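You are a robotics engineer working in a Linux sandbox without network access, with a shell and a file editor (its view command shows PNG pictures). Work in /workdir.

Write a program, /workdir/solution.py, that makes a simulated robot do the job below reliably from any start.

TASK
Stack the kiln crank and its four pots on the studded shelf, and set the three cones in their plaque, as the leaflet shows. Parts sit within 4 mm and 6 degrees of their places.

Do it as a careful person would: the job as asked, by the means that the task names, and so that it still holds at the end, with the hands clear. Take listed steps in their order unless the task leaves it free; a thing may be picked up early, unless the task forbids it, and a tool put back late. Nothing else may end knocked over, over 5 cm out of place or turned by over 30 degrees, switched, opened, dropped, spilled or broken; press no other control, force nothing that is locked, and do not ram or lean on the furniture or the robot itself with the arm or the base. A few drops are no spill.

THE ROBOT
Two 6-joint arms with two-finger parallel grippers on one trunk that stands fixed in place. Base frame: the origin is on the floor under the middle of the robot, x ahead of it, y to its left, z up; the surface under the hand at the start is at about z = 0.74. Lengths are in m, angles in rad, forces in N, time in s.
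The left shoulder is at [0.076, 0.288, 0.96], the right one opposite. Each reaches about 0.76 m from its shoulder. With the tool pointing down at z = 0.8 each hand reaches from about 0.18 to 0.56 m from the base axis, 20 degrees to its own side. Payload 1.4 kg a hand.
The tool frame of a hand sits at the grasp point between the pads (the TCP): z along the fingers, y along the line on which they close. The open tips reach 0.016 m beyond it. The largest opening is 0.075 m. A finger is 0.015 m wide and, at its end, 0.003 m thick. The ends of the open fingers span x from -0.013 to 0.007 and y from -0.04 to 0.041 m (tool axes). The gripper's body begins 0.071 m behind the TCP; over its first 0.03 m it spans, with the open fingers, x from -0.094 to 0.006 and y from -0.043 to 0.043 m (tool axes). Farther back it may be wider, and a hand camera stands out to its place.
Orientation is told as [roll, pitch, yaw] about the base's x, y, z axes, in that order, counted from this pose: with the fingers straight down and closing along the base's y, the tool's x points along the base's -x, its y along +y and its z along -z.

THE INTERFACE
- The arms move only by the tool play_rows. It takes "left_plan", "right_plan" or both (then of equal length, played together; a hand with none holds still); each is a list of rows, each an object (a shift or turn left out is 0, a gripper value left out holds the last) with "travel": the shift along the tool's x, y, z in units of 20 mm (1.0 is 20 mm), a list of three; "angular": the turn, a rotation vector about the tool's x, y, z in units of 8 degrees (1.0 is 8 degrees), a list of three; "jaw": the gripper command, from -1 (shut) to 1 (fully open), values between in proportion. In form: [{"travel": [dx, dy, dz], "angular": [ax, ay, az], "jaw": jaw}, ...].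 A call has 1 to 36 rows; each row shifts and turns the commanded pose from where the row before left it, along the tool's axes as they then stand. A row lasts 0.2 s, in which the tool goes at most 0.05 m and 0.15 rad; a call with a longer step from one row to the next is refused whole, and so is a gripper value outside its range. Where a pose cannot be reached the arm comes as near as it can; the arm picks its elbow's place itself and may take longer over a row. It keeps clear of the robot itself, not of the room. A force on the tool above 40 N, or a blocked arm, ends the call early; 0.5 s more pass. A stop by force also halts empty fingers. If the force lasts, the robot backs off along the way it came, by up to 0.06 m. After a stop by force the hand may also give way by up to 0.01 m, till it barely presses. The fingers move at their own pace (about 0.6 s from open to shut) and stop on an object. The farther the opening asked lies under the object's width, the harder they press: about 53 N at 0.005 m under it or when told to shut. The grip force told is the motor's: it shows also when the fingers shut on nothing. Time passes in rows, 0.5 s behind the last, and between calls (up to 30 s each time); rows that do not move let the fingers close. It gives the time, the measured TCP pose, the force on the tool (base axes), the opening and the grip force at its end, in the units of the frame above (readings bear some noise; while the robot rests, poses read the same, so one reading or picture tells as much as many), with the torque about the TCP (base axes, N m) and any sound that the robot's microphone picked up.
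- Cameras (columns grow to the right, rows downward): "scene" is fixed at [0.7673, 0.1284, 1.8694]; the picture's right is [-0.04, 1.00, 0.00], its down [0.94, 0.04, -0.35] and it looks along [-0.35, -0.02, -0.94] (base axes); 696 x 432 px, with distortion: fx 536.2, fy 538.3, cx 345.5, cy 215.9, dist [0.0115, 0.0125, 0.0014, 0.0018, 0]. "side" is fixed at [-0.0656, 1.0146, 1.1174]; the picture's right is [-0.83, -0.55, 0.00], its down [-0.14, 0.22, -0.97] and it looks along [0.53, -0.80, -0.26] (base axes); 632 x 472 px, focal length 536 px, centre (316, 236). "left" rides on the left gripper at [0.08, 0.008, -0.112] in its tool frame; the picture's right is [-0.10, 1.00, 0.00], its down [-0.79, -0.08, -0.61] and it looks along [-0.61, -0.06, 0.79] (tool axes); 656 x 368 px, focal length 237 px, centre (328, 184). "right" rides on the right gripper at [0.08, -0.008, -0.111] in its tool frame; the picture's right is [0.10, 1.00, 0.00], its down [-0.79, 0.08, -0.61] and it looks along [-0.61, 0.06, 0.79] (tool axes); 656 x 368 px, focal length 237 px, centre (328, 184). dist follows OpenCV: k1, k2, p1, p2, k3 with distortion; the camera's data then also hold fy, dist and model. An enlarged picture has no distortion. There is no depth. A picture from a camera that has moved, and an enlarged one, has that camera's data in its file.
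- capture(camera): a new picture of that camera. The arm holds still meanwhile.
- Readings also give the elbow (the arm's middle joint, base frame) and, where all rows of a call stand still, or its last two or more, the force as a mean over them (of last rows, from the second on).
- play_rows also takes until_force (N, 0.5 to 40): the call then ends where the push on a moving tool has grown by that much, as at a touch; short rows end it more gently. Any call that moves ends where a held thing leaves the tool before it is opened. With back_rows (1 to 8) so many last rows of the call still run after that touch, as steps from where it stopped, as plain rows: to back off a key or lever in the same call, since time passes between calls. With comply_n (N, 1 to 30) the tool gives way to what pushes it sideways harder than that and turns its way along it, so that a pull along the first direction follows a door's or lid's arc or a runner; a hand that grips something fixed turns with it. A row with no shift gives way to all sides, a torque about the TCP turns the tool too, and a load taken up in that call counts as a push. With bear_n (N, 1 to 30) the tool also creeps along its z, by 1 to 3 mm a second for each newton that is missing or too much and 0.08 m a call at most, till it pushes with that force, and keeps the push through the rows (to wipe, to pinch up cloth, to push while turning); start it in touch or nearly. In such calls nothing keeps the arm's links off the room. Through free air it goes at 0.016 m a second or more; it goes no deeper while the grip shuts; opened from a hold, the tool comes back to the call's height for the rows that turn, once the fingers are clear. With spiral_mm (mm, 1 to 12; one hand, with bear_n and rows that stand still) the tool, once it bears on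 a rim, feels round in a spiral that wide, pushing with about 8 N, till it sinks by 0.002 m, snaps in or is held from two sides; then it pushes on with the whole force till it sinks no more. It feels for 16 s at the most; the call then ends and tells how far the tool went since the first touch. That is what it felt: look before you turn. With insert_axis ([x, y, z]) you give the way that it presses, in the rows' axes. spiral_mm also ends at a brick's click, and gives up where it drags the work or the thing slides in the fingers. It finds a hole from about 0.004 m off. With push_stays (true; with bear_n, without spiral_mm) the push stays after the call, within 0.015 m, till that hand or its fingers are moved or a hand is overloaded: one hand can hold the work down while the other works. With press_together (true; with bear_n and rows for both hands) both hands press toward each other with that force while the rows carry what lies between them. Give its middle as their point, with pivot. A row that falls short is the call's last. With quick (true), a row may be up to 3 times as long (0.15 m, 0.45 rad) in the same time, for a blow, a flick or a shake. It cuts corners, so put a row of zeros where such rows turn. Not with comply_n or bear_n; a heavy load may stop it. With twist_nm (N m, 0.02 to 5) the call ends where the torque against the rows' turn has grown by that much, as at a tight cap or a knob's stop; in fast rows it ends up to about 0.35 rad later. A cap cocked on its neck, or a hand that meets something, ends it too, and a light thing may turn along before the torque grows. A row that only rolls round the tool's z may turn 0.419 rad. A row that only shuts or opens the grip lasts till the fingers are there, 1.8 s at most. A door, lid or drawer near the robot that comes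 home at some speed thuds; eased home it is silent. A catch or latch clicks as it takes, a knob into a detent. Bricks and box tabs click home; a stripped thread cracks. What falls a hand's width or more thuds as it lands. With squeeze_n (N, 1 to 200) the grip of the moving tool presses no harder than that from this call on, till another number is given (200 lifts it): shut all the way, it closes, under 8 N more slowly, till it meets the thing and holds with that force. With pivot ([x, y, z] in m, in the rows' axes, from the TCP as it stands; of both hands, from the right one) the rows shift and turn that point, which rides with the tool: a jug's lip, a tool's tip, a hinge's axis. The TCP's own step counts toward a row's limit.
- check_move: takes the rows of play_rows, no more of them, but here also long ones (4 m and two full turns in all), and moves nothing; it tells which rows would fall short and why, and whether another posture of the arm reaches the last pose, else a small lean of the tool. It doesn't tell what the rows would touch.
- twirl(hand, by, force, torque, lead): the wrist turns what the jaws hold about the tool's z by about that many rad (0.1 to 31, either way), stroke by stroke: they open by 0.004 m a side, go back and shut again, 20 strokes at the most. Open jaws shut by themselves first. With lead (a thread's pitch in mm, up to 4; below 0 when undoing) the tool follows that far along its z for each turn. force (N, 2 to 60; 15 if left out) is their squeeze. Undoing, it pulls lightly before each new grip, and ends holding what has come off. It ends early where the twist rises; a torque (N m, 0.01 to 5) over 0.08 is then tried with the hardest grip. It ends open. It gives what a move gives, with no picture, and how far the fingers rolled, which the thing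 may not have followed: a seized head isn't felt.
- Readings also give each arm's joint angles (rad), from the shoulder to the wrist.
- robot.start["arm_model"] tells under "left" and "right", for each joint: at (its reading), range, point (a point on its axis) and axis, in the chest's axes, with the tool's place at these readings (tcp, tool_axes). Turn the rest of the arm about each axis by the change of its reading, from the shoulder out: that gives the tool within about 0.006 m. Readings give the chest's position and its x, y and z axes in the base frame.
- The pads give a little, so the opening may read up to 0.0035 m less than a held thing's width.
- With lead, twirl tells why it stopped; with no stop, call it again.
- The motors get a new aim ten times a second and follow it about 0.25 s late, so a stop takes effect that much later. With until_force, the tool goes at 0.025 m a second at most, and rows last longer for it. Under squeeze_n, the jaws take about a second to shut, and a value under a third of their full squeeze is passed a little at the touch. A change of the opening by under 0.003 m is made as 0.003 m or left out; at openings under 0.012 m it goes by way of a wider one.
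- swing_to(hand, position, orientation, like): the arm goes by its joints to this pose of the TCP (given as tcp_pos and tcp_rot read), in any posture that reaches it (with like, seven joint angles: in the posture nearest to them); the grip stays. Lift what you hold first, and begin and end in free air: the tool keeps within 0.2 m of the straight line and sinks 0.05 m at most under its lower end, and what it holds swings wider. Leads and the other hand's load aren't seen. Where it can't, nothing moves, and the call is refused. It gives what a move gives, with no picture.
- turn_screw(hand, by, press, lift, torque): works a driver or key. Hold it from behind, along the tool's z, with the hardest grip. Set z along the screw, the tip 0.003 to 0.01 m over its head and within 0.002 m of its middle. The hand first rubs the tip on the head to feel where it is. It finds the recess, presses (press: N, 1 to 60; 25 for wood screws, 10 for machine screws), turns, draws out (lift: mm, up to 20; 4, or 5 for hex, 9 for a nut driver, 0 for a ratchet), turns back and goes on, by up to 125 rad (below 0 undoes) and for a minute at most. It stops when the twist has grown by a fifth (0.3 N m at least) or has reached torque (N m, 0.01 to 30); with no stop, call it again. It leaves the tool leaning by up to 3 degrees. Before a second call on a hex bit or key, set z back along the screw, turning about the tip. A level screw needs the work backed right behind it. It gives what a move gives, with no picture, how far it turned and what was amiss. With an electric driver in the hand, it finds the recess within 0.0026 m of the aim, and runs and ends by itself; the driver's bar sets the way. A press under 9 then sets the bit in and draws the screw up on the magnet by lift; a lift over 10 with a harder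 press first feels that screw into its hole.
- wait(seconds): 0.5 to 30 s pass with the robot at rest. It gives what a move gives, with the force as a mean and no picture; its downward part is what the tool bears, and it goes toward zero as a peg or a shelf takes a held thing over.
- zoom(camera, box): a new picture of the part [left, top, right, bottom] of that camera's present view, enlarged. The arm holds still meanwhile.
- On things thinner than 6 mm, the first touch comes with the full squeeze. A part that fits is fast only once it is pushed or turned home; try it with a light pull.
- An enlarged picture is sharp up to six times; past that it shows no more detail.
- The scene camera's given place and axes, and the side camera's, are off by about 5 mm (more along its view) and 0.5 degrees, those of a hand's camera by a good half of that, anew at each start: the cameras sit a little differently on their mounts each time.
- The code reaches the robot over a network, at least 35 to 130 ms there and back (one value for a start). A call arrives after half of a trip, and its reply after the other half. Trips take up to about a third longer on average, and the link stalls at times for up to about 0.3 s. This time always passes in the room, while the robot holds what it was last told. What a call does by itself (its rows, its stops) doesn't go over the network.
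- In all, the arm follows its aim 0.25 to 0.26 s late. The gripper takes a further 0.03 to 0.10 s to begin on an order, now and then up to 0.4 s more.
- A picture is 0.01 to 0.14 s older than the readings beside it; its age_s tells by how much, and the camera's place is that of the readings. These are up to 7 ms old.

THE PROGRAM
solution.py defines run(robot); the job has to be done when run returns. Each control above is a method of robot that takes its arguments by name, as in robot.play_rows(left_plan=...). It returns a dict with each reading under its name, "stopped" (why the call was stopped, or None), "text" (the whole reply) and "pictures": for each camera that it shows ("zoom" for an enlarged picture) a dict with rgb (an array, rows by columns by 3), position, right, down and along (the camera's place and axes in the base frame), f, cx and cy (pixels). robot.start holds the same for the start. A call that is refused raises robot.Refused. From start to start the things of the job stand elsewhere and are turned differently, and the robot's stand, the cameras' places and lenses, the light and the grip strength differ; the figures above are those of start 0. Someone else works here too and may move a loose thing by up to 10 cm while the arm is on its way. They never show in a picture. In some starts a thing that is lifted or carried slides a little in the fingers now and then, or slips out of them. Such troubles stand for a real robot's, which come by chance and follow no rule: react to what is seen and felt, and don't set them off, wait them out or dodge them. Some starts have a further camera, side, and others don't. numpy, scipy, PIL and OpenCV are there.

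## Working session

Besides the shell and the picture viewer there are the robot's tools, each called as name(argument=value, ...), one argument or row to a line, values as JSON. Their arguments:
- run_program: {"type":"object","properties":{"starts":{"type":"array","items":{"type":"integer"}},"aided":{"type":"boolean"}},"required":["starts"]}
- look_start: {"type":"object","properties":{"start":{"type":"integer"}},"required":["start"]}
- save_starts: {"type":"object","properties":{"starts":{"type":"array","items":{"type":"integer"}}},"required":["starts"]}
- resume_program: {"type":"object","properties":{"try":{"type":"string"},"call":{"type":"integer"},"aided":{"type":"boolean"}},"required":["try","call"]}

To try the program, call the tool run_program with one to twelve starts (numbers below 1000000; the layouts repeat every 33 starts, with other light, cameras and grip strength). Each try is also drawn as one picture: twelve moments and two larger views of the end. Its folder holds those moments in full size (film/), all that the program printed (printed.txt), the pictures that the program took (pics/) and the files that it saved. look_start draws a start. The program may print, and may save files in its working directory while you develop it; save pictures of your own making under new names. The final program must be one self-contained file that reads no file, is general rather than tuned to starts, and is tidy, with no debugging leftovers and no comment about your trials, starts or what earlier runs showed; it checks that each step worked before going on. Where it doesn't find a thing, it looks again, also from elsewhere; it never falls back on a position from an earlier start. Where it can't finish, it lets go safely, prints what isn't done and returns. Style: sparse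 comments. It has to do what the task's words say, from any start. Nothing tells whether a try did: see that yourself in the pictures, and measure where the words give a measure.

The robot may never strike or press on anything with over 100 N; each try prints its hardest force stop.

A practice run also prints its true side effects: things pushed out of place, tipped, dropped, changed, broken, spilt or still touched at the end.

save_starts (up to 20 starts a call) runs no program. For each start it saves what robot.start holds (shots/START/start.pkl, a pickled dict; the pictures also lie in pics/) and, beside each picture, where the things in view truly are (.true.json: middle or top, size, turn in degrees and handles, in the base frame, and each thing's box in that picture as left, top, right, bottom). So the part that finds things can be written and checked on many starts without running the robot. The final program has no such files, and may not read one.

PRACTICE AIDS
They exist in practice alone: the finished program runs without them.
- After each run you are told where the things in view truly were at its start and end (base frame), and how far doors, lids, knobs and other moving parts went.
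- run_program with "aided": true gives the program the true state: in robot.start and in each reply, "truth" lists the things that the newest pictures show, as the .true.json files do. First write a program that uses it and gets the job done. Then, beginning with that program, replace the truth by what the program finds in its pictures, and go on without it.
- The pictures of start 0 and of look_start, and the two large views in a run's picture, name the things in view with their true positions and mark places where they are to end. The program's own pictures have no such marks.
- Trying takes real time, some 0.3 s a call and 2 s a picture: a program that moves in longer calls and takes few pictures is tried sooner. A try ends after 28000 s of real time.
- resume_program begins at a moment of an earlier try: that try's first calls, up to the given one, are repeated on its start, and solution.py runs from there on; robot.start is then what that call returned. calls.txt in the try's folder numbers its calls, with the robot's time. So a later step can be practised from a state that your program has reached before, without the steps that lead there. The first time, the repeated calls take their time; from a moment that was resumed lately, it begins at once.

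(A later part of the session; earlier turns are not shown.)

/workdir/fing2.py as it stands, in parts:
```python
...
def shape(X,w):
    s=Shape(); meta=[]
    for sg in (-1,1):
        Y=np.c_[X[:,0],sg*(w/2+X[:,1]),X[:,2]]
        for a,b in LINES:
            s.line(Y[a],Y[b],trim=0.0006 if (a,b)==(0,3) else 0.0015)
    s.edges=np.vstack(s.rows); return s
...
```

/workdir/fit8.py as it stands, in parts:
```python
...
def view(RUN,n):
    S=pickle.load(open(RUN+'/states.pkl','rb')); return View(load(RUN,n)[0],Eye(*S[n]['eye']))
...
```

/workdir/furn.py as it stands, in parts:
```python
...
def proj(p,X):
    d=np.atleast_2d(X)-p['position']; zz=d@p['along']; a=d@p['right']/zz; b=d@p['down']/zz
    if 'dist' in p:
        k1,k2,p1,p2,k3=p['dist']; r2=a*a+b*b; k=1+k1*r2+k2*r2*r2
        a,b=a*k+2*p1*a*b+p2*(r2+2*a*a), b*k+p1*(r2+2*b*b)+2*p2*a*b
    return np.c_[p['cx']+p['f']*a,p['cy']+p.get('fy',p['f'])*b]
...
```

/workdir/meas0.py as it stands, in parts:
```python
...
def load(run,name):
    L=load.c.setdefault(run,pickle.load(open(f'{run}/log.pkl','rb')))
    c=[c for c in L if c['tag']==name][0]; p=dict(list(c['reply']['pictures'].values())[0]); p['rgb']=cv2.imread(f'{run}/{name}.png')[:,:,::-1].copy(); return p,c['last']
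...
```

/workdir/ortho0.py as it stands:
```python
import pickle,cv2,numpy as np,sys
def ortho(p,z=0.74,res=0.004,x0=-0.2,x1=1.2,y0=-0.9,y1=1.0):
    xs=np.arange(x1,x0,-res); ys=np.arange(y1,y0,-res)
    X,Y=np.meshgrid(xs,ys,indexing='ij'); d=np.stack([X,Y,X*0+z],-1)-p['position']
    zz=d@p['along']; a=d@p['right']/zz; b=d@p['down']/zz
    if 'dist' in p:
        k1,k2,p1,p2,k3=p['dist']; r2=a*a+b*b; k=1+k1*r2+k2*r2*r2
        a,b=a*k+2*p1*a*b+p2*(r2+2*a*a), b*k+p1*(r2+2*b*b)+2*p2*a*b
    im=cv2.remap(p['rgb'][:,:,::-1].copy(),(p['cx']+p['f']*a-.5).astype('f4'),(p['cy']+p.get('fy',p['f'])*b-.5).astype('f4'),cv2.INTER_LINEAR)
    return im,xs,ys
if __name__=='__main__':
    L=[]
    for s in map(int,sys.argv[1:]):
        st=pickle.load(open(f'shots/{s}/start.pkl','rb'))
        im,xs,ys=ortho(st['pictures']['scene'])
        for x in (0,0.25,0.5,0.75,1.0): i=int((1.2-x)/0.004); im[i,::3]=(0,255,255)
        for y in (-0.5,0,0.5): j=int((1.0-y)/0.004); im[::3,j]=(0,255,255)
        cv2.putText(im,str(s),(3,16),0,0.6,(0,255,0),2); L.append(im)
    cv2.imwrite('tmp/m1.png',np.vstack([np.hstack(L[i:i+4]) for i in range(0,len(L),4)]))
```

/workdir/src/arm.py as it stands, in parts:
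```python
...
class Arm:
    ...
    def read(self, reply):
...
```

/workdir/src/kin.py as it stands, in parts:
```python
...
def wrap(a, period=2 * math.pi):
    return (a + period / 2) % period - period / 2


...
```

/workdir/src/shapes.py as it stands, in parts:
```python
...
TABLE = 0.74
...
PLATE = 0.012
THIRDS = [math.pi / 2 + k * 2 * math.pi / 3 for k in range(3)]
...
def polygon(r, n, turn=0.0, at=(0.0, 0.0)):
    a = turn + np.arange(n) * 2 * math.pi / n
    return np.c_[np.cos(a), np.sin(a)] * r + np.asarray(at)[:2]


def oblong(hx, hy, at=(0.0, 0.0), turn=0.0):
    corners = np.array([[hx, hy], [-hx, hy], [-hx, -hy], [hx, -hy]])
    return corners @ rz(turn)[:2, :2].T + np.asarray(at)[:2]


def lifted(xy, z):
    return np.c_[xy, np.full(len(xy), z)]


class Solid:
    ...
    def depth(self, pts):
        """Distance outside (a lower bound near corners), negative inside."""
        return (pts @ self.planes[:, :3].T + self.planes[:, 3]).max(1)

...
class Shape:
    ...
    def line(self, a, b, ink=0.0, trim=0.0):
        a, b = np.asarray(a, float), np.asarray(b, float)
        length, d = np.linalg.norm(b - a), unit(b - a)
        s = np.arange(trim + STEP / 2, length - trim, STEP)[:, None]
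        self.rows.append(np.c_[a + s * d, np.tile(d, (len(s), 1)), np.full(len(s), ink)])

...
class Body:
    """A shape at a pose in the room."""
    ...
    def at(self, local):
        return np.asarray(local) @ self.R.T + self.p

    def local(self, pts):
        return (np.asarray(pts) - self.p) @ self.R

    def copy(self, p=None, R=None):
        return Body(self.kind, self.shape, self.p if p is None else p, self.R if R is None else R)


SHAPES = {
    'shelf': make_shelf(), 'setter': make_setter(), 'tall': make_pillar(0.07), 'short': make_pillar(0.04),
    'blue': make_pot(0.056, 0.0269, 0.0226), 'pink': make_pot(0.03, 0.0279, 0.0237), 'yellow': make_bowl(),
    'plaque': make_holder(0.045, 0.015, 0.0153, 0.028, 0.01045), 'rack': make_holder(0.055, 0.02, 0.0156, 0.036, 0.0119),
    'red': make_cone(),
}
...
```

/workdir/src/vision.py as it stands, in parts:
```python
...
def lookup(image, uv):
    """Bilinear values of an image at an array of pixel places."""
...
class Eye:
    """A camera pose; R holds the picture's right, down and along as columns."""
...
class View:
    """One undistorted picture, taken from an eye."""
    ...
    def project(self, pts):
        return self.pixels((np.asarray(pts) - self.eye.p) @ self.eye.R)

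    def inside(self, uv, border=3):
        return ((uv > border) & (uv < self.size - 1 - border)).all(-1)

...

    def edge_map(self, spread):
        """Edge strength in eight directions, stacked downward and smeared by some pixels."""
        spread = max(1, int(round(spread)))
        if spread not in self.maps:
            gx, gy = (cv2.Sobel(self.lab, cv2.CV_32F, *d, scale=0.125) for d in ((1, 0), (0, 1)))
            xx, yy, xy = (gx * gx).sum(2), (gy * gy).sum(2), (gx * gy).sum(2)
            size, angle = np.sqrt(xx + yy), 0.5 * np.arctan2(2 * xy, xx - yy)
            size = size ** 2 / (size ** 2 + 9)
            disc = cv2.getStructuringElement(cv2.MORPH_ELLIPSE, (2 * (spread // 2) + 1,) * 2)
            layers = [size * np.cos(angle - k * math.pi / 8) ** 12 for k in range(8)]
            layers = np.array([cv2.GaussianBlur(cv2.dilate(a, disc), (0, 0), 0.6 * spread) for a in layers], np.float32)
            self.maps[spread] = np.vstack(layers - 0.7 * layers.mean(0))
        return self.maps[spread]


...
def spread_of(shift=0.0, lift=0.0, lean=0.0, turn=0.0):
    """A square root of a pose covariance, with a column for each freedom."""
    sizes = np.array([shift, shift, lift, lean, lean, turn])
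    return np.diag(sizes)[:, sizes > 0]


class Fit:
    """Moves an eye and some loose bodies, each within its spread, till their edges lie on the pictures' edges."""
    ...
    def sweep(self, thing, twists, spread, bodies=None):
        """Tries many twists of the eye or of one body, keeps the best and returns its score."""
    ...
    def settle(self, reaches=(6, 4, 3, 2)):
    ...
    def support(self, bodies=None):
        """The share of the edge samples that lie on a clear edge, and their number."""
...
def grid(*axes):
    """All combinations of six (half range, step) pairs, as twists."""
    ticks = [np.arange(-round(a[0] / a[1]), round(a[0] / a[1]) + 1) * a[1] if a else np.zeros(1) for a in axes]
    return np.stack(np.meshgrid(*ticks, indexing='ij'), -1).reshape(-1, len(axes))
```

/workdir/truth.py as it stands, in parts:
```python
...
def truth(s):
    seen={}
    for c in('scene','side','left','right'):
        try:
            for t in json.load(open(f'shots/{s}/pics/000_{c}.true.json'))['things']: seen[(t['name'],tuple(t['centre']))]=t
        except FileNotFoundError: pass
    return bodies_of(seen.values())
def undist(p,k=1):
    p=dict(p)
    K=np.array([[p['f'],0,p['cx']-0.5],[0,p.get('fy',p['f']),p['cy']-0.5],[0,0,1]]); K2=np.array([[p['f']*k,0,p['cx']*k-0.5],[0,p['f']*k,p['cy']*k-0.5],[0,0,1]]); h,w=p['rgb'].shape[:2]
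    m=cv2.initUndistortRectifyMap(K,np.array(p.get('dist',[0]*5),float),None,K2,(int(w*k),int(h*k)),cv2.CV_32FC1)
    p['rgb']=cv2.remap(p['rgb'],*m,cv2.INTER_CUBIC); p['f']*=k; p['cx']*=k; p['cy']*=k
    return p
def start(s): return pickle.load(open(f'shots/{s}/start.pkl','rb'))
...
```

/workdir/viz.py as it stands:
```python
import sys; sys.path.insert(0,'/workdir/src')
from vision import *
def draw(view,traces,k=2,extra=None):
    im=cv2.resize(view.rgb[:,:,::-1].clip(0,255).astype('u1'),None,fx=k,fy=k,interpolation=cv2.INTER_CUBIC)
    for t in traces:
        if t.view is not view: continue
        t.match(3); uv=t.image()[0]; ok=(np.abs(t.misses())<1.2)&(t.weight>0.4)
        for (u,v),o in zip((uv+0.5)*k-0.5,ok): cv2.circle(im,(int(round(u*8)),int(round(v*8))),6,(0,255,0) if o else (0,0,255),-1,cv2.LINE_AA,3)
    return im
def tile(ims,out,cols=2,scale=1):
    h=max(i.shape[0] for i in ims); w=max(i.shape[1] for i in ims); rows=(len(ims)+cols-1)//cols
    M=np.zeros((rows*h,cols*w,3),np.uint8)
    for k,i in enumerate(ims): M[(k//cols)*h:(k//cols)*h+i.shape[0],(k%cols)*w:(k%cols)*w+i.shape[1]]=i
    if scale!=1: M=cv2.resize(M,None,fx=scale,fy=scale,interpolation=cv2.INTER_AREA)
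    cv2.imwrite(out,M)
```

```bash
cd /workdir && cat > src/find.py <<'E'
from vision import *

# Log red/green, log blue/green and log green, all against the table's: middles and spreads.
TINTS = {
    'table': ((0.0, 0.0, -0.15), (0.09, 0.08, 0.45)),
    'shelf': ((0.28, -0.26, 0.25), (0.06, 0.07, 0.3)),
    'setter': ((0.41, -0.49, 0.1), (0.06, 0.09, 0.35)),
    'plaque': ((0.33, -0.38, 0.1), (0.06, 0.08, 0.35)),
    'rack': ((0.35, -0.43, 0.15), (0.06, 0.09, 0.35)),
    'blue': ((0.14, -0.09, 0.15), (0.05, 0.05, 0.3)),
    'green': ((0.19, -0.29, 0.1), (0.05, 0.07, 0.35)),
    'pink': ((0.33, -0.18, 0.15), (0.06, 0.06, 0.35)),
    'yellow': ((0.3, -0.46, 0.05), (0.06, 0.1, 0.4)),
    'short': ((0.3, -0.33, -0.65), (0.07, 0.11, 0.55)),
    'tall': ((0.74, -0.87, -0.8), (0.13, 0.3, 0.55)),
    'red': ((1.15, -0.65, -1.1), (0.3, 0.25, 0.7)),
    'teal': ((-0.55, -0.3, -0.7), (0.35, 0.2, 0.7)),
    'purple': ((0.7, 0.25, -1.1), (0.3, 0.25, 0.7)),
}
COUNTS = {'shelf': 1, 'setter': 3, 'rack': 1, 'plaque': 1, 'pink': 1, 'green': 1, 'yellow': 1, 'blue': 1, 'tall': 3,
          'short': 6}
POTS, PILLARS, CONES = ('blue', 'pink', 'green', 'yellow'), ('tall', 'short'), ('red', 'teal', 'purple')
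PERIODS = {'shelf': 2 * math.pi, 'rack': 2 * math.pi, 'plaque': 2 * math.pi, 'setter': 2 * math.pi / 3,
           **dict.fromkeys(CONES, 2 * math.pi / 3)}
PROBES = {
    'shelf': lifted(np.vstack([[0, 0], oblong(0.09, 0.103, (0, -0.022)), polygon(0.09, 8, 0, (0, -0.022))]), 0.016),
    'setter': lifted(np.vstack([[0, 0]] + [polygon(r, 3, THIRDS[0]) for r in (0.04, 0.058, 0.083)]
                               + [polygon(0.022, 3, -THIRDS[0])]), PLATE),
    'plaque': lifted(np.vstack([oblong(0.014, 0.009), oblong(0.04, 0.01)]), 0.0153),
    'rack': lifted(np.vstack([oblong(0.018, 0.015), oblong(0.05, 0.015), oblong(0.05, 0.005)]), 0.0156),
    'blue': lifted(polygon(0.0248, 12), 0.056),
    'pink': lifted(polygon(0.0258, 12), 0.03),
    'green': lifted(polygon(0.0258, 12), 0.03),
    'yellow': lifted(polygon(0.0235, 12), 0.038),
    'tall': np.vstack([lifted(polygon(0.008, 3, 20 * z), z) for z in (0.008, 0.035, 0.066)] + [[0, 0, 0.085]]),
    'short': np.vstack([lifted(polygon(0.008, 3, 30 * z), z) for z in (0.008, 0.022, 0.036)] + [[0, 0, 0.055]]),
    **dict.fromkeys(CONES, np.outer([0.02, 0.028, 0.036, 0.044, 0.052], UP)),
}


def likeness(view, kind, pts):
    """How much the picture has the colour of this kind at these points."""
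    uv = view.project(pts)
    middle, spread = TINTS[kind]
    far = (((lookup(view.tint(), uv) - np.float32(middle)) / np.float32(spread)) ** 2).sum(-1)
    return np.exp(-0.35 * far) * view.inside(uv, 0) * ((pts - view.eye.p) @ view.eye.R[:, 2] > 0.02)


def spots_in(area, step):
    xs, ys = (np.arange(a, b, step) for a, b in area)
    return np.stack(np.meshgrid(xs, ys, indexing='ij'), -1).reshape(-1, 2)


def find_corner(view):
    """The table's near edge and right edge."""
    xs, ys = np.arange(0.05, 0.85, 0.002), np.arange(-0.7, 0.7, 0.002)
    pts = np.stack(np.broadcast_arrays(xs[:, None], ys[None], TABLE), -1)
    top = likeness(view, 'table', pts)

    def edge(field, ticks):
        step = np.maximum(field[8:] - field[:-8], 0) * (1 - field[:-8])
        return ticks[4 + np.convolve(step.mean(1), np.hanning(9), 'same').argmax()]

    near = edge(top[xs < 0.5][:, ys > -0.3], xs)
    return np.array([near, edge(top[(xs > near) & (xs < near + 0.6)][:, ys < -0.15].T, ys)])


def proposals(view, kind, area, rest, count):
    """The likeliest places and turns by colour alone; rest is the part's pose on a level at the origin."""
    period = PERIODS.get(kind, 0) if rest.R[2, 2] > 0.9 else 2 * math.pi
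    probes, size = rest.at(PROBES[kind]), SHAPES[kind].radius
    step = 0.0025 if size < 0.04 else 0.005
    spots = lifted(spots_in(area, step), 0.0)
    if period:
        hub = probes.mean(0) * UP + lifted(polygon(0.012, 4), 0.0) * (size > 0.04)
        spots = spots[likeness(view, kind, spots[:, None] + hub).max(1) > 0.2]
    yaws = np.arange(0, period, 0.13) if period else [0.0]
    scores = np.array([likeness(view, kind, spots[:, None] + probes @ rz(a).T).mean(1) for a in yaws])
    best, turn, found = scores.max(0), scores.argmax(0), []
    while len(found) < count and len(best) and best.max() > 0.25:
        k = best.argmax()
        found.append(rest.copy(spots[k] + rz(yaws[turn[k]]) @ rest.p, rz(yaws[turn[k]]) @ rest.R))
        best[np.linalg.norm(spots - spots[k], axis=1) < max(0.6 * size, 0.012)] = 0
    return found


def judge(view, body, others, span=0.008):
    """Fits a body standing on a level to one view; returns how well its edges and colour agree."""
    turns = body.kind in PERIODS or body.R[2, 2] < 0.9
    pixel = np.linalg.norm(body.p - view.eye.p) / view.f
    gap = max(2.0, 0.002 / pixel)
    fit = Fit([view], [body], {body: spread_of(0.01, turn=0.15 * turns)}, spread_of(), others, gap=gap)
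    if not fit.traces:
        return 0.0
    step = max(0.0015, pixel)
    turn = (0.12, min(0.04, step / body.shape.radius)) if turns else 0
    fit.sweep(body, grid((span, step), (span, step), 0, 0, 0, turn), min(step / pixel, 4))
    share, count = fit.settle((4, 3, 2)).support()
    tint = np.sort(likeness(view, body.kind, body.at(PROBES[body.kind])))
    return share * count / (count + 2) * min(1.0, 0.3 + 1.4 * tint[len(tint) // 4:].mean())


def overlap(a, b):
    """Whether two bodies would stand in each other."""
    def enters(one, other):
        pts = other.local(one.at(np.vstack([PROBES[one.kind], [0, 0, 0.005]])))
        return min(s.depth(pts).min() for s in other.shape.solids) < -0.002

    return enters(a, b) or enters(b, a)


def search(view, kind, area, others, count=1, rest=None):
    """Sightings of a kind in an area, best first, as (score, body)."""
    rest = rest or Body(kind, SHAPES[kind], TABLE * UP)
    found = []
    for body in proposals(view, kind, area, rest, 2 * count + 4):
        if any(overlap(body, b) for b in others if b.kind in PROBES):
            continue
        options = [body]
        if kind in ('shelf', 'rack', 'plaque') or rest.R[2, 2] < 0.9:
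            middle = body.at((0, -0.0222 * (kind == 'shelf'), body.shape.height / 2))
            for a in (1, 2, 3) if kind == 'shelf' else (2,):
                turn = rz(a * math.pi / 2)
                options.append(body.copy(middle + turn @ (body.p - middle), turn @ body.R))
        span = 0.018 if kind == 'shelf' else 0.008
        found.append(max(((judge(view, b, others, span), b) for b in options), key=lambda f: f[0]))
    kept = []
    for score, body in sorted(found, key=lambda f: -f[0]):
        if not any(overlap(body, b) for b in others + [b for _, b in kept] if b.kind in PROBES):
            kept.append((score, body))
    return kept
E
python - <<'E'
s=open('/workdir/src/vision.py').read()
s=s.replace("""    def edge_map(self, spread):""","""    def tint(self):
        \"\"\"Log colour ratios and brightness, against the table's.\"\"\"
        if 'tint' not in self.maps:
            c = np.log(cv2.GaussianBlur(self.rgb, (0, 0), 0.8) + 12)
            tint = np.dstack([c[..., 0] - c[..., 1], c[..., 2] - c[..., 1], c[..., 1]])
            table, some = np.float32([-0.28, 0.17, 5.1]), tint[::4, ::4].reshape(-1, 3)
            for reach in (0.16, 0.08):
                near = some[(np.abs(some - table) < [reach, reach, 0.6]).all(1)]
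                table = np.median(near, 0) if len(near) > 0.02 * len(some) else table
            self.maps['tint'] = tint - table
        return self.maps['tint']

    def edge_map(self, spread):""")
open('/workdir/src/vision.py','w').write(s)
E
cat > det1.py <<'E'
from truth import *
from find import *
import time
E=pickle.load(open('tmp/eyes.pkl','rb')); OUT={}
for s in map(int,sys.argv[1:]):
    t0=time.time(); T=truth(s); p=undist(start(s)['pictures']['scene'],2); v=View(p,Eye(*E[s])); c=find_corner(v); area=((c[0],c[0]+0.43),(c[1],c[1]+1.17)); B=[]; msg=''; lo=1;hi=0
    for k,n in COUNTS.items():
        f=search(v,k,area,B,n)
        for i,(sc,b) in enumerate(f):
            tr=[t for t in T if t.kind==k]
            ok=any(np.linalg.norm(t.p-b.p)<0.004 and (k not in PERIODS or abs(wrap(t.yaw-b.yaw,PERIODS[k]))<0.05) for t in tr) if tr else i==0
            if ok and sc<0.6 or not ok and sc>0.45: msg+=' %s%s%.2f'%(k,'-' if ok else '!',sc)
            if ok and (tr or sc>0.45): B.append(b)
        m=n-sum(b.kind==k for b in B)
        if m: msg+=' miss:%s%d'%(k,m)
    print(s,c.round(3),(T[0].p[:2]-c).round(3),'%.0fs'%(time.time()-t0),msg); pickle.dump((c,[(b.kind,b.p,b.R) for b in B]),open(f'tmp/det{s}.pkl','wb'))
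E
export OMP_NUM_THREADS=1 OPENBLAS_NUM_THREADS=1; (python det1.py $(seq 0 2 32) > tmp/a.txt 2>&1 & python det1.py $(seq 1 2 32) > tmp/b.txt 2>&1; wait); cat tmp/a.txt tmp/b.txt | sort -n
```

```text
0 [ 0.282 -0.388] [0.277 0.525] 15s  miss:rack1 plaque!0.50 miss:green1 yellow-0.40 miss:yellow1 short-0.57
1 [ 0.232 -0.436] [0.277 0.524] 14s  miss:rack1 plaque!0.52 miss:pink1 yellow-0.57 short!0.57 short!0.50 short!0.46
2 [ 0.332 -0.488] [0.273 0.541] 14s  yellow-0.58 short!0.51
3 [ 0.282 -0.438] [0.26  0.546] 13s  green-0.41 tall-0.43
4 [ 0.282 -0.338] [0.265 0.538] 12s  miss:green1 yellow-0.57 blue-0.44 tall!0.53 short!0.69 short!0.52 short!0.48 miss:short3
5 [ 0.186 -0.338] [0.268 0.547] 14s  miss:shelf1 setter-0.56 miss:setter1 yellow-0.39 miss:yellow1 miss:blue1 miss:short3
6 [ 0.332 -0.438] [0.245 0.55 ] 15s  miss:plaque1 yellow-0.52
7 [ 0.182 -0.436] [0.28  0.552] 14s  shelf-0.50 rack-0.35 miss:rack1 plaque!0.49 miss:pink1 green-0.60 yellow-0.52 tall-0.58 tall-0.42 miss:tall1 short-0.59 short-0.56 miss:short3
8 [ 0.232 -0.388] [0.265 0.538] 14s  miss:shelf1 miss:pink1 green-0.56 miss:blue1 tall-0.49 miss:tall1
9 [ 0.332 -0.288] [0.251 0.545] 14s  miss:rack1 plaque-0.46 yellow-0.49 tall-0.48 miss:short1
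10 [ 0.282 -0.44 ] [0.282 0.544] 25s 
11 [ 0.282 -0.338] [0.287 0.541] 21s  plaque!0.49 yellow-0.53 short!0.47
12 [ 0.282 -0.386] [0.249 0.533] 22s  rack-0.42 miss:rack1 plaque!0.45 yellow-0.16 miss:yellow1 tall-0.38 miss:short3
13 [ 0.382 -0.488] [0.262 0.524] 25s  blue-0.58 short-0.39
14 [ 0.282 -0.338] [0.267 0.545] 30s  shelf-0.49 miss:plaque1 miss:pink1 tall-0.53
15 [ 0.282 -0.438] [0.266 0.549] 29s  short!0.54
16 [ 0.282 -0.388] [0.279 0.549] 24s  pink-0.60 blue-0.51 tall-0.56 tall-0.56 miss:short5
17 [ 0.232 -0.488] [0.265 0.538] 27s  miss:plaque1 miss:green1 tall-0.44 short-0.60 short!0.47 short!0.47 miss:short1
18 [ 0.322 -0.192] [0.293 0.449] 5s  miss:shelf1 miss:setter3 miss:rack1 miss:plaque1 miss:pink1 miss:green1 miss:yellow1 miss:blue1 miss:tall3 short!0.46 short!0.45 miss:short6
19 [ 0.332 -0.39 ] [0.251 0.519] 31s  miss:shelf1 miss:setter1 plaque!0.47
20 [ 0.232 -0.338] [0.274 0.507] 24s  miss:shelf1 plaque-0.55 miss:pink1 yellow-0.35 miss:yellow1 miss:short4
21 [ 0.332 -0.386] [0.267 0.53 ] 24s  short!0.58 short!0.47 miss:short4
22 [ 0.18  -0.438] [0.285 0.527] 27s  miss:shelf1 miss:setter1 miss:pink1 yellow-0.56 miss:blue1 miss:short2
23 [ 0.282 -0.388] [0.268 0.552] 25s  yellow-0.16 miss:yellow1 short!0.48 miss:short2
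24 [ 0.232 -0.388] [0.25  0.524] 26s  yellow-0.31 miss:yellow1 tall-0.52 short-0.54
25 [ 0.232 -0.388] [0.243 0.55 ] 28s  shelf-0.55 miss:rack1 miss:plaque1 yellow-0.59 miss:blue1 tall-0.42 miss:tall1 miss:short1
26 [ 0.188 -0.338] [0.266 0.535] 27s  miss:shelf1 plaque-0.38 miss:plaque1 miss:pink1 miss:tall1 miss:short1
27 [ 0.232 -0.486] [0.264 0.545] 27s  shelf-0.47 plaque-0.26 miss:plaque1 green-0.47 yellow-0.48 blue-0.58 tall-0.58 short-0.60 short-0.55 miss:short2
28 [ 0.332 -0.388] [0.28  0.539] 30s  miss:shelf1 plaque-0.25 miss:plaque1 miss:pink1 miss:short1
29 [ 0.232 -0.338] [0.27  0.547] 31s  shelf-0.46 plaque-0.32 miss:plaque1 yellow-0.56
30 [ 0.282 -0.388] [0.28  0.546] 29s  miss:shelf1 plaque-0.19 miss:plaque1 miss:pink1 blue-0.49 miss:short1
31 [ 0.232 -0.388] [0.267 0.547] 26s  miss:setter1 green-0.59 yellow-0.60 tall-0.23 miss:tall1
32 [ 0.33  -0.438] [0.278 0.539] 28s  miss:blue1 short!0.52
```

```bash
cd /workdir && cat > furn2.py <<'E'
from truth import *
from furn import proj
from scipy.optimize import least_squares
E=pickle.load(open('tmp/eyes.pkl','rb'))
def cam(s,c):
    p=dict(start(s)['pictures'][c])
    if c=='scene': p.update(position=E[s][0],right=E[s][1][:,0],down=E[s][1][:,1],along=E[s][1][:,2])
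    return p
def corner(s): return np.r_[pickle.load(open(f'tmp/det{s}.pkl','rb'))[0],0]
def tri(obs):
    C=[(cam(s,c),corner(s),uv) for s,c,uv in obs]; r=least_squares(lambda X:np.concatenate([proj(p,X+k)[0]-uv for p,k,uv in C]),[0.4,0.2,0.9]); return r.x.round(3),np.abs(r.fun).max().round(1)
if __name__=='__main__':
    print('clock top left',tri([(3,'side',(265,128)),(13,'side',(179,110)),(19,'scene',(251,102)),(13,'scene',(229,152)),(3,'scene',(265,240))]))
    print('clock top right',tri([(3,'side',(349,122)),(13,'side',(231,105)),(19,'scene',(437,4)),(13,'scene',(340,14)),(3,'scene',(178,104))]))
    print('clock base near left',tri([(19,'scene',(288,167)),(13,'scene',(268,180)),(3,'scene',(294,245)),(6,'scene',(400,320))]))
    print('clock base near right',tri([(19,'scene',(434,84)),(13,'scene',(336,100)),(6,'scene',(228,390))]))
    for s,c,tl,tr,bl,br in ((3,'side',(63,168),(200,140),(136,316),(256,250)),):
        pass
    print('kiln top right',tri([(3,'side',(200,140)),(3,'scene',(215,293))]),tri([(13,'side',(88,118)),(13,'scene',(190,113))]))
    print('kiln bottom right',tri([(3,'side',(256,250)),(3,'scene',(288,261))]),tri([(13,'side',(171,261)),(13,'scene',(260,193))]))
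    print('kiln bottom left',tri([(3,'side',(136,316)),(3,'scene',(373,378))]))
    ims=[]
    for s in(6,19,9,2): ims.append(cv2.resize(start(s)['pictures']['scene']['rgb'][:,:,::-1],None,fx=1,fy=1))
    for s in (2,17): ims.append(start(s)['pictures']['side']['rgb'][:,:,::-1])
    tile(ims[2:],'tmp/m1.png')
E
python furn2.py
```

```text
clock top left (array([0.422, 0.551, 1.024]), np.float64(21.3))
clock top right (array([0.434, 0.114, 1.009]), np.float64(3.9))
clock base near left (array([0.402, 0.521, 0.75 ]), np.float64(6.5))
clock base near right (array([0.427, 0.079, 0.658]), np.float64(11.9))
kiln top right (array([0.595, 0.557, 1.009]), np.float64(2.0)) (array([0.57 , 0.57 , 1.003]), np.float64(0.2))
kiln bottom right (array([0.443, 0.555, 0.76 ]), np.float64(1.8)) (array([0.431, 0.58 , 0.752]), np.float64(5.7))
kiln bottom left (array([0.42 , 0.965, 0.751]), np.float64(2.3))
```

View /workdir/tmp/m1.png

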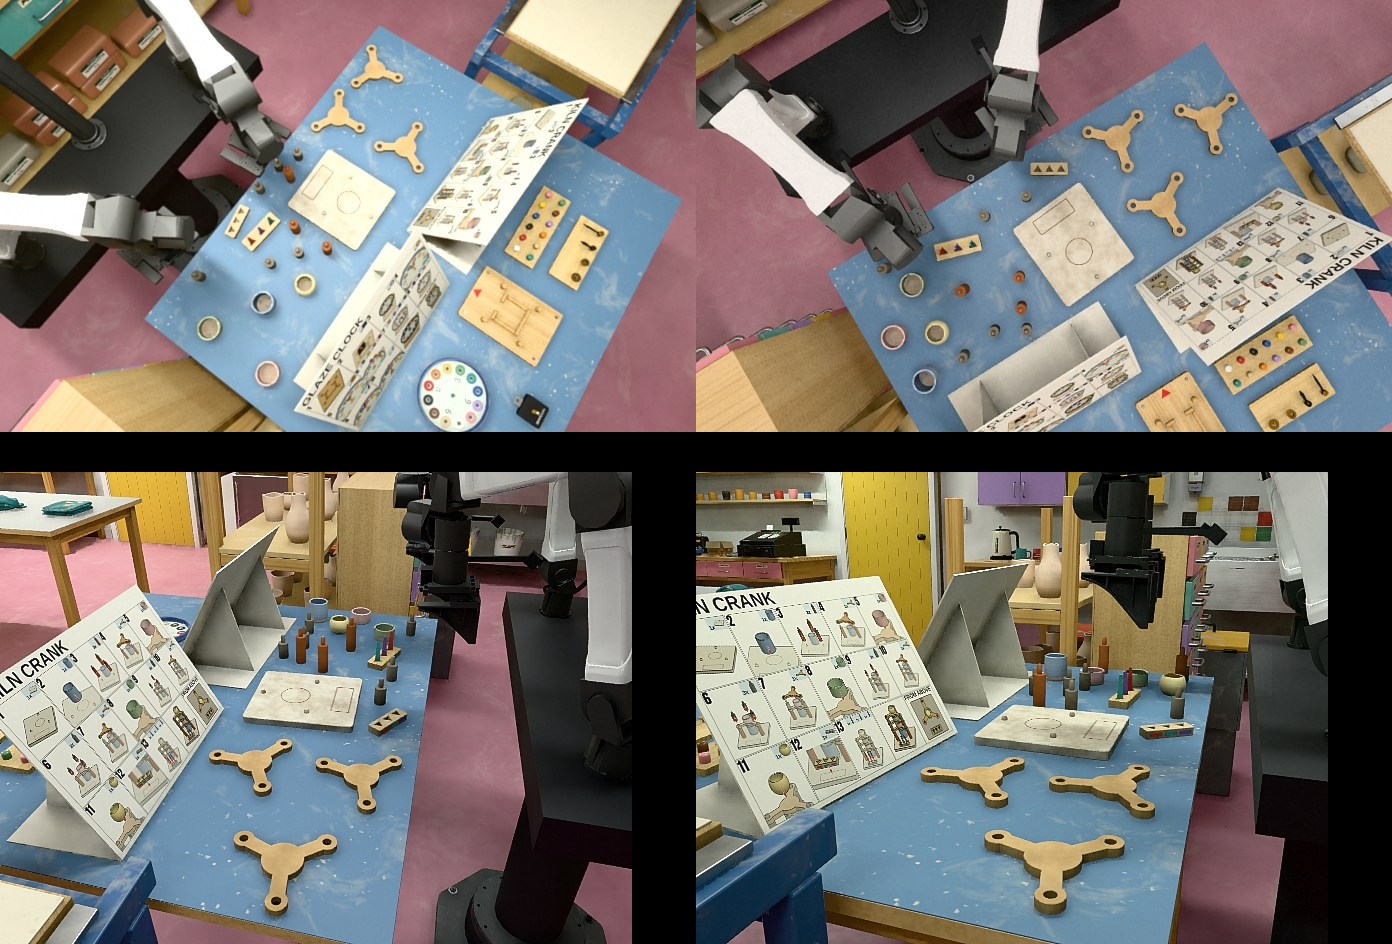

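```bash
cd /workdir && cat > furn3.py <<'E'
from furn2 import *
print('cab near top',tri([(2,'scene',(35,353)),(9,'scene',(61,380)),(13,'side',(375,74)),(17,'side',(491,64)),(6,'scene',(29,298))]))
print('cab far top',tri([(2,'scene',(104,421)),(13,'side',(289,74)),(6,'scene',(64,408))]))
def box(x0,x1,y0,y1,z0,z1): return np.array([(x,y,z) for x in(x0,x1) for y in(y0,y1) for z in(z0,z1)])
FU=[box(0.055,0.36,-0.6,-0.03,0.5,1.065),box(0.42,0.6,0.09,0.53,0.74,1.025),np.array([(x,y,z) for y in(0.54,0.99) for x,z in((0.42,0.74),(0.57,1.01),(0.6,0.74))]),box(0.38,0.9,-0.5,-0.03,0.5,1.2),box(0,0.9,0,1.17,0.739,0.74),box(0.35,0.9,1.19,1.6,0.5,0.86)]
ims=[]
for s,c in((2,'scene'),(19,'scene'),(13,'side'),(2,'side'),(0,'scene'),(5,'scene')):
    p=cam(s,c); im=p['rgb'][:,:,::-1].copy()
    for f in FU:
        uv=proj(p,f+corner(s))
        for i in range(len(f)):
            for j in range(i):
                if (f[i]==f[j]).sum()>=2 or len(f)==6 and f[i,1]==f[j,1]: cv2.line(im,tuple(uv[i].astype(int).tolist()),tuple(uv[j].astype(int).tolist()),(0,255,0),1)
    ims.append(im[:440])
tile(ims,'tmp/m1.png')
E
python furn3.py
```

```text
cab near top (array([ 0.091, -0.069,  1.073]), np.float64(7.7))
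cab far top (array([ 0.274, -0.043,  1.077]), np.float64(17.2))
```

View /workdir/tmp/m1.png

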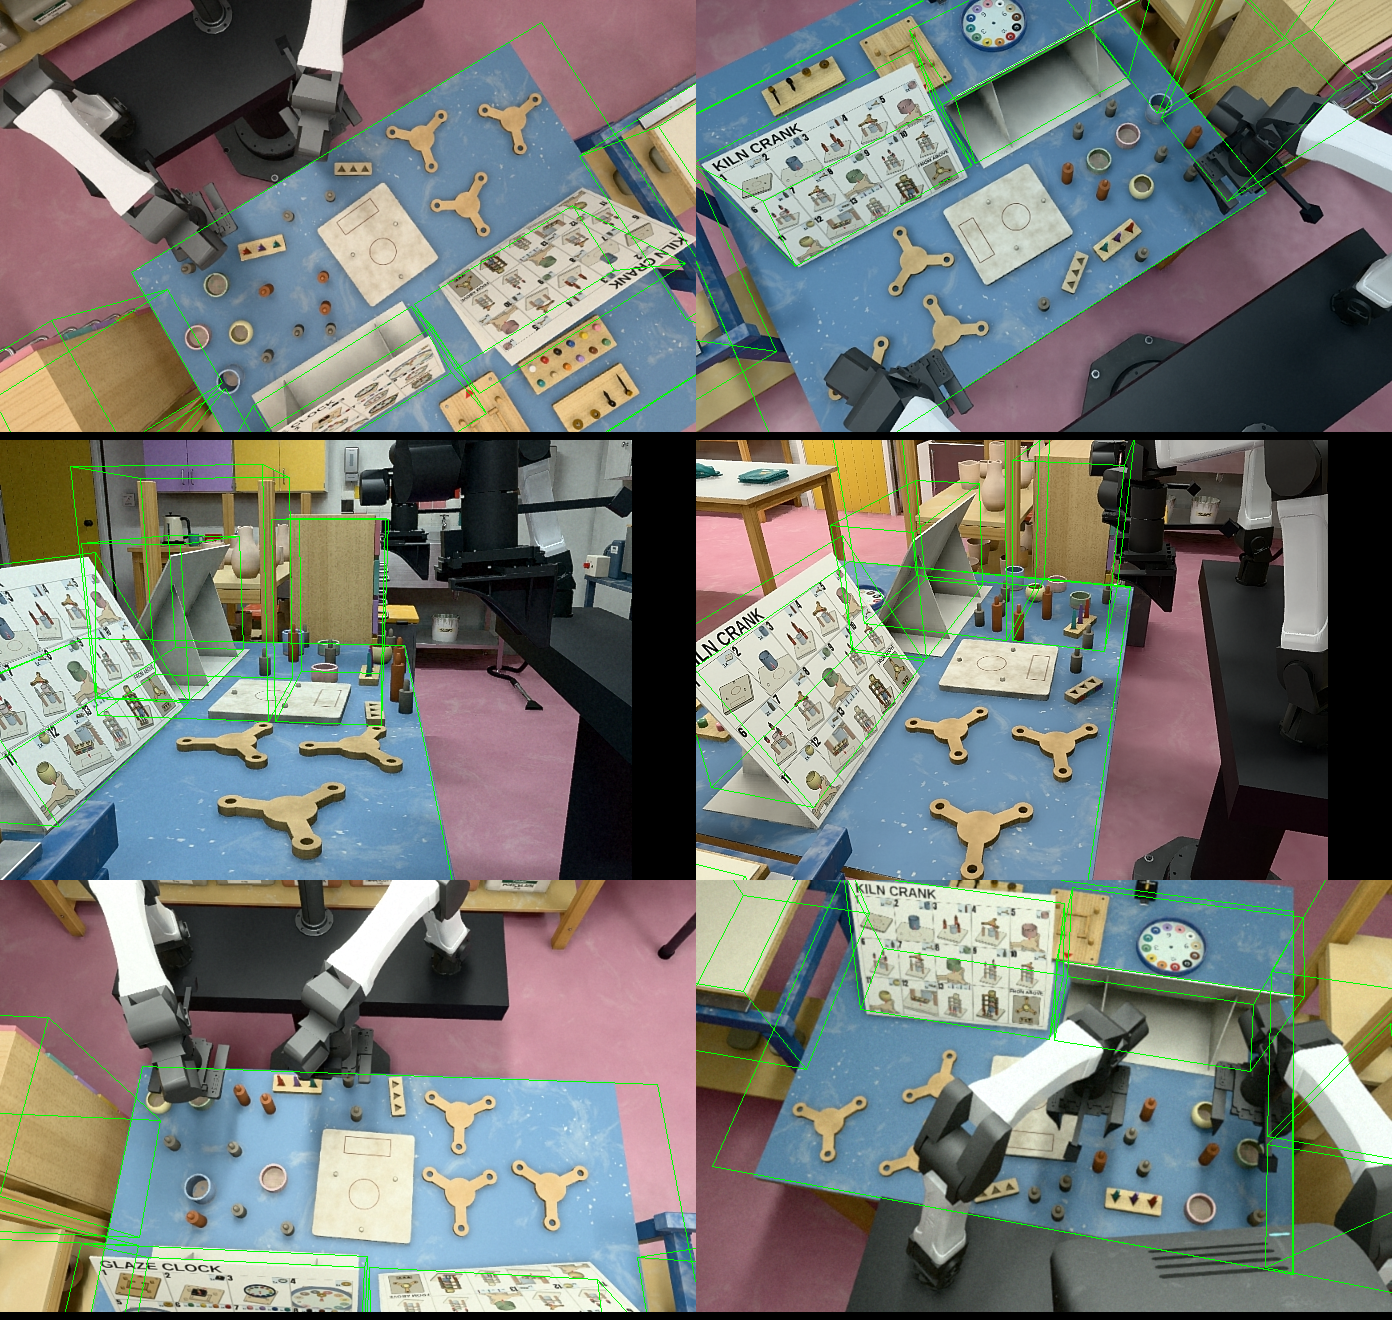

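```bash
cd /workdir && cat > furn4.py <<'E'
from furn2 import *
import furn2
furn2.corner=lambda s:np.zeros(3)
print('front left top',tri([(3,'scene',(515,242)),(0,'scene',(508,126)),(2,'side',(539,347))]))
print('back left top',tri([(3,'scene',(587,190)),(0,'scene',(502,33))]))
print('front right top',tri([(13,'scene',(552,144)),(19,'scene',(667,228)),(2,'side',(505,120))]))
def box(x0,x1,y0,y1,z0,z1): return np.array([(x,y,z) for x in(x0,x1) for y in(y0,y1) for z in(z0,z1)])
FU=[box(-0.1,0.135,-0.4,0.4,0.83,0.893),box(-0.06,0.01,-0.035,0.035,0.89,1.6)]
ims=[]
for s,c in((2,'scene'),(13,'scene'),(17,'side'),(2,'side')):
    p=cam(s,c); im=(255*(p['rgb'][:,:,::-1]/255.)**0.6).astype('u1').copy()
    for f in FU:
        uv=proj(p,f)
        for i in range(len(f)):
            for j in range(i):
                if (f[i]==f[j]).sum()>=2: cv2.line(im,tuple(uv[i].astype(int).tolist()),tuple(uv[j].astype(int).tolist()),(0,255,0),1)
    ims.append(im[:440])
tile(ims,'tmp/m1.png')
E
python furn4.py
```

```text
front left top (array([0.164, 0.43 , 0.852]), np.float64(1.9))
back left top (array([-0.068,  0.424,  0.874]), np.float64(0.8))
front right top (array([ 0.162, -0.434,  0.855]), np.float64(1.0))
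```

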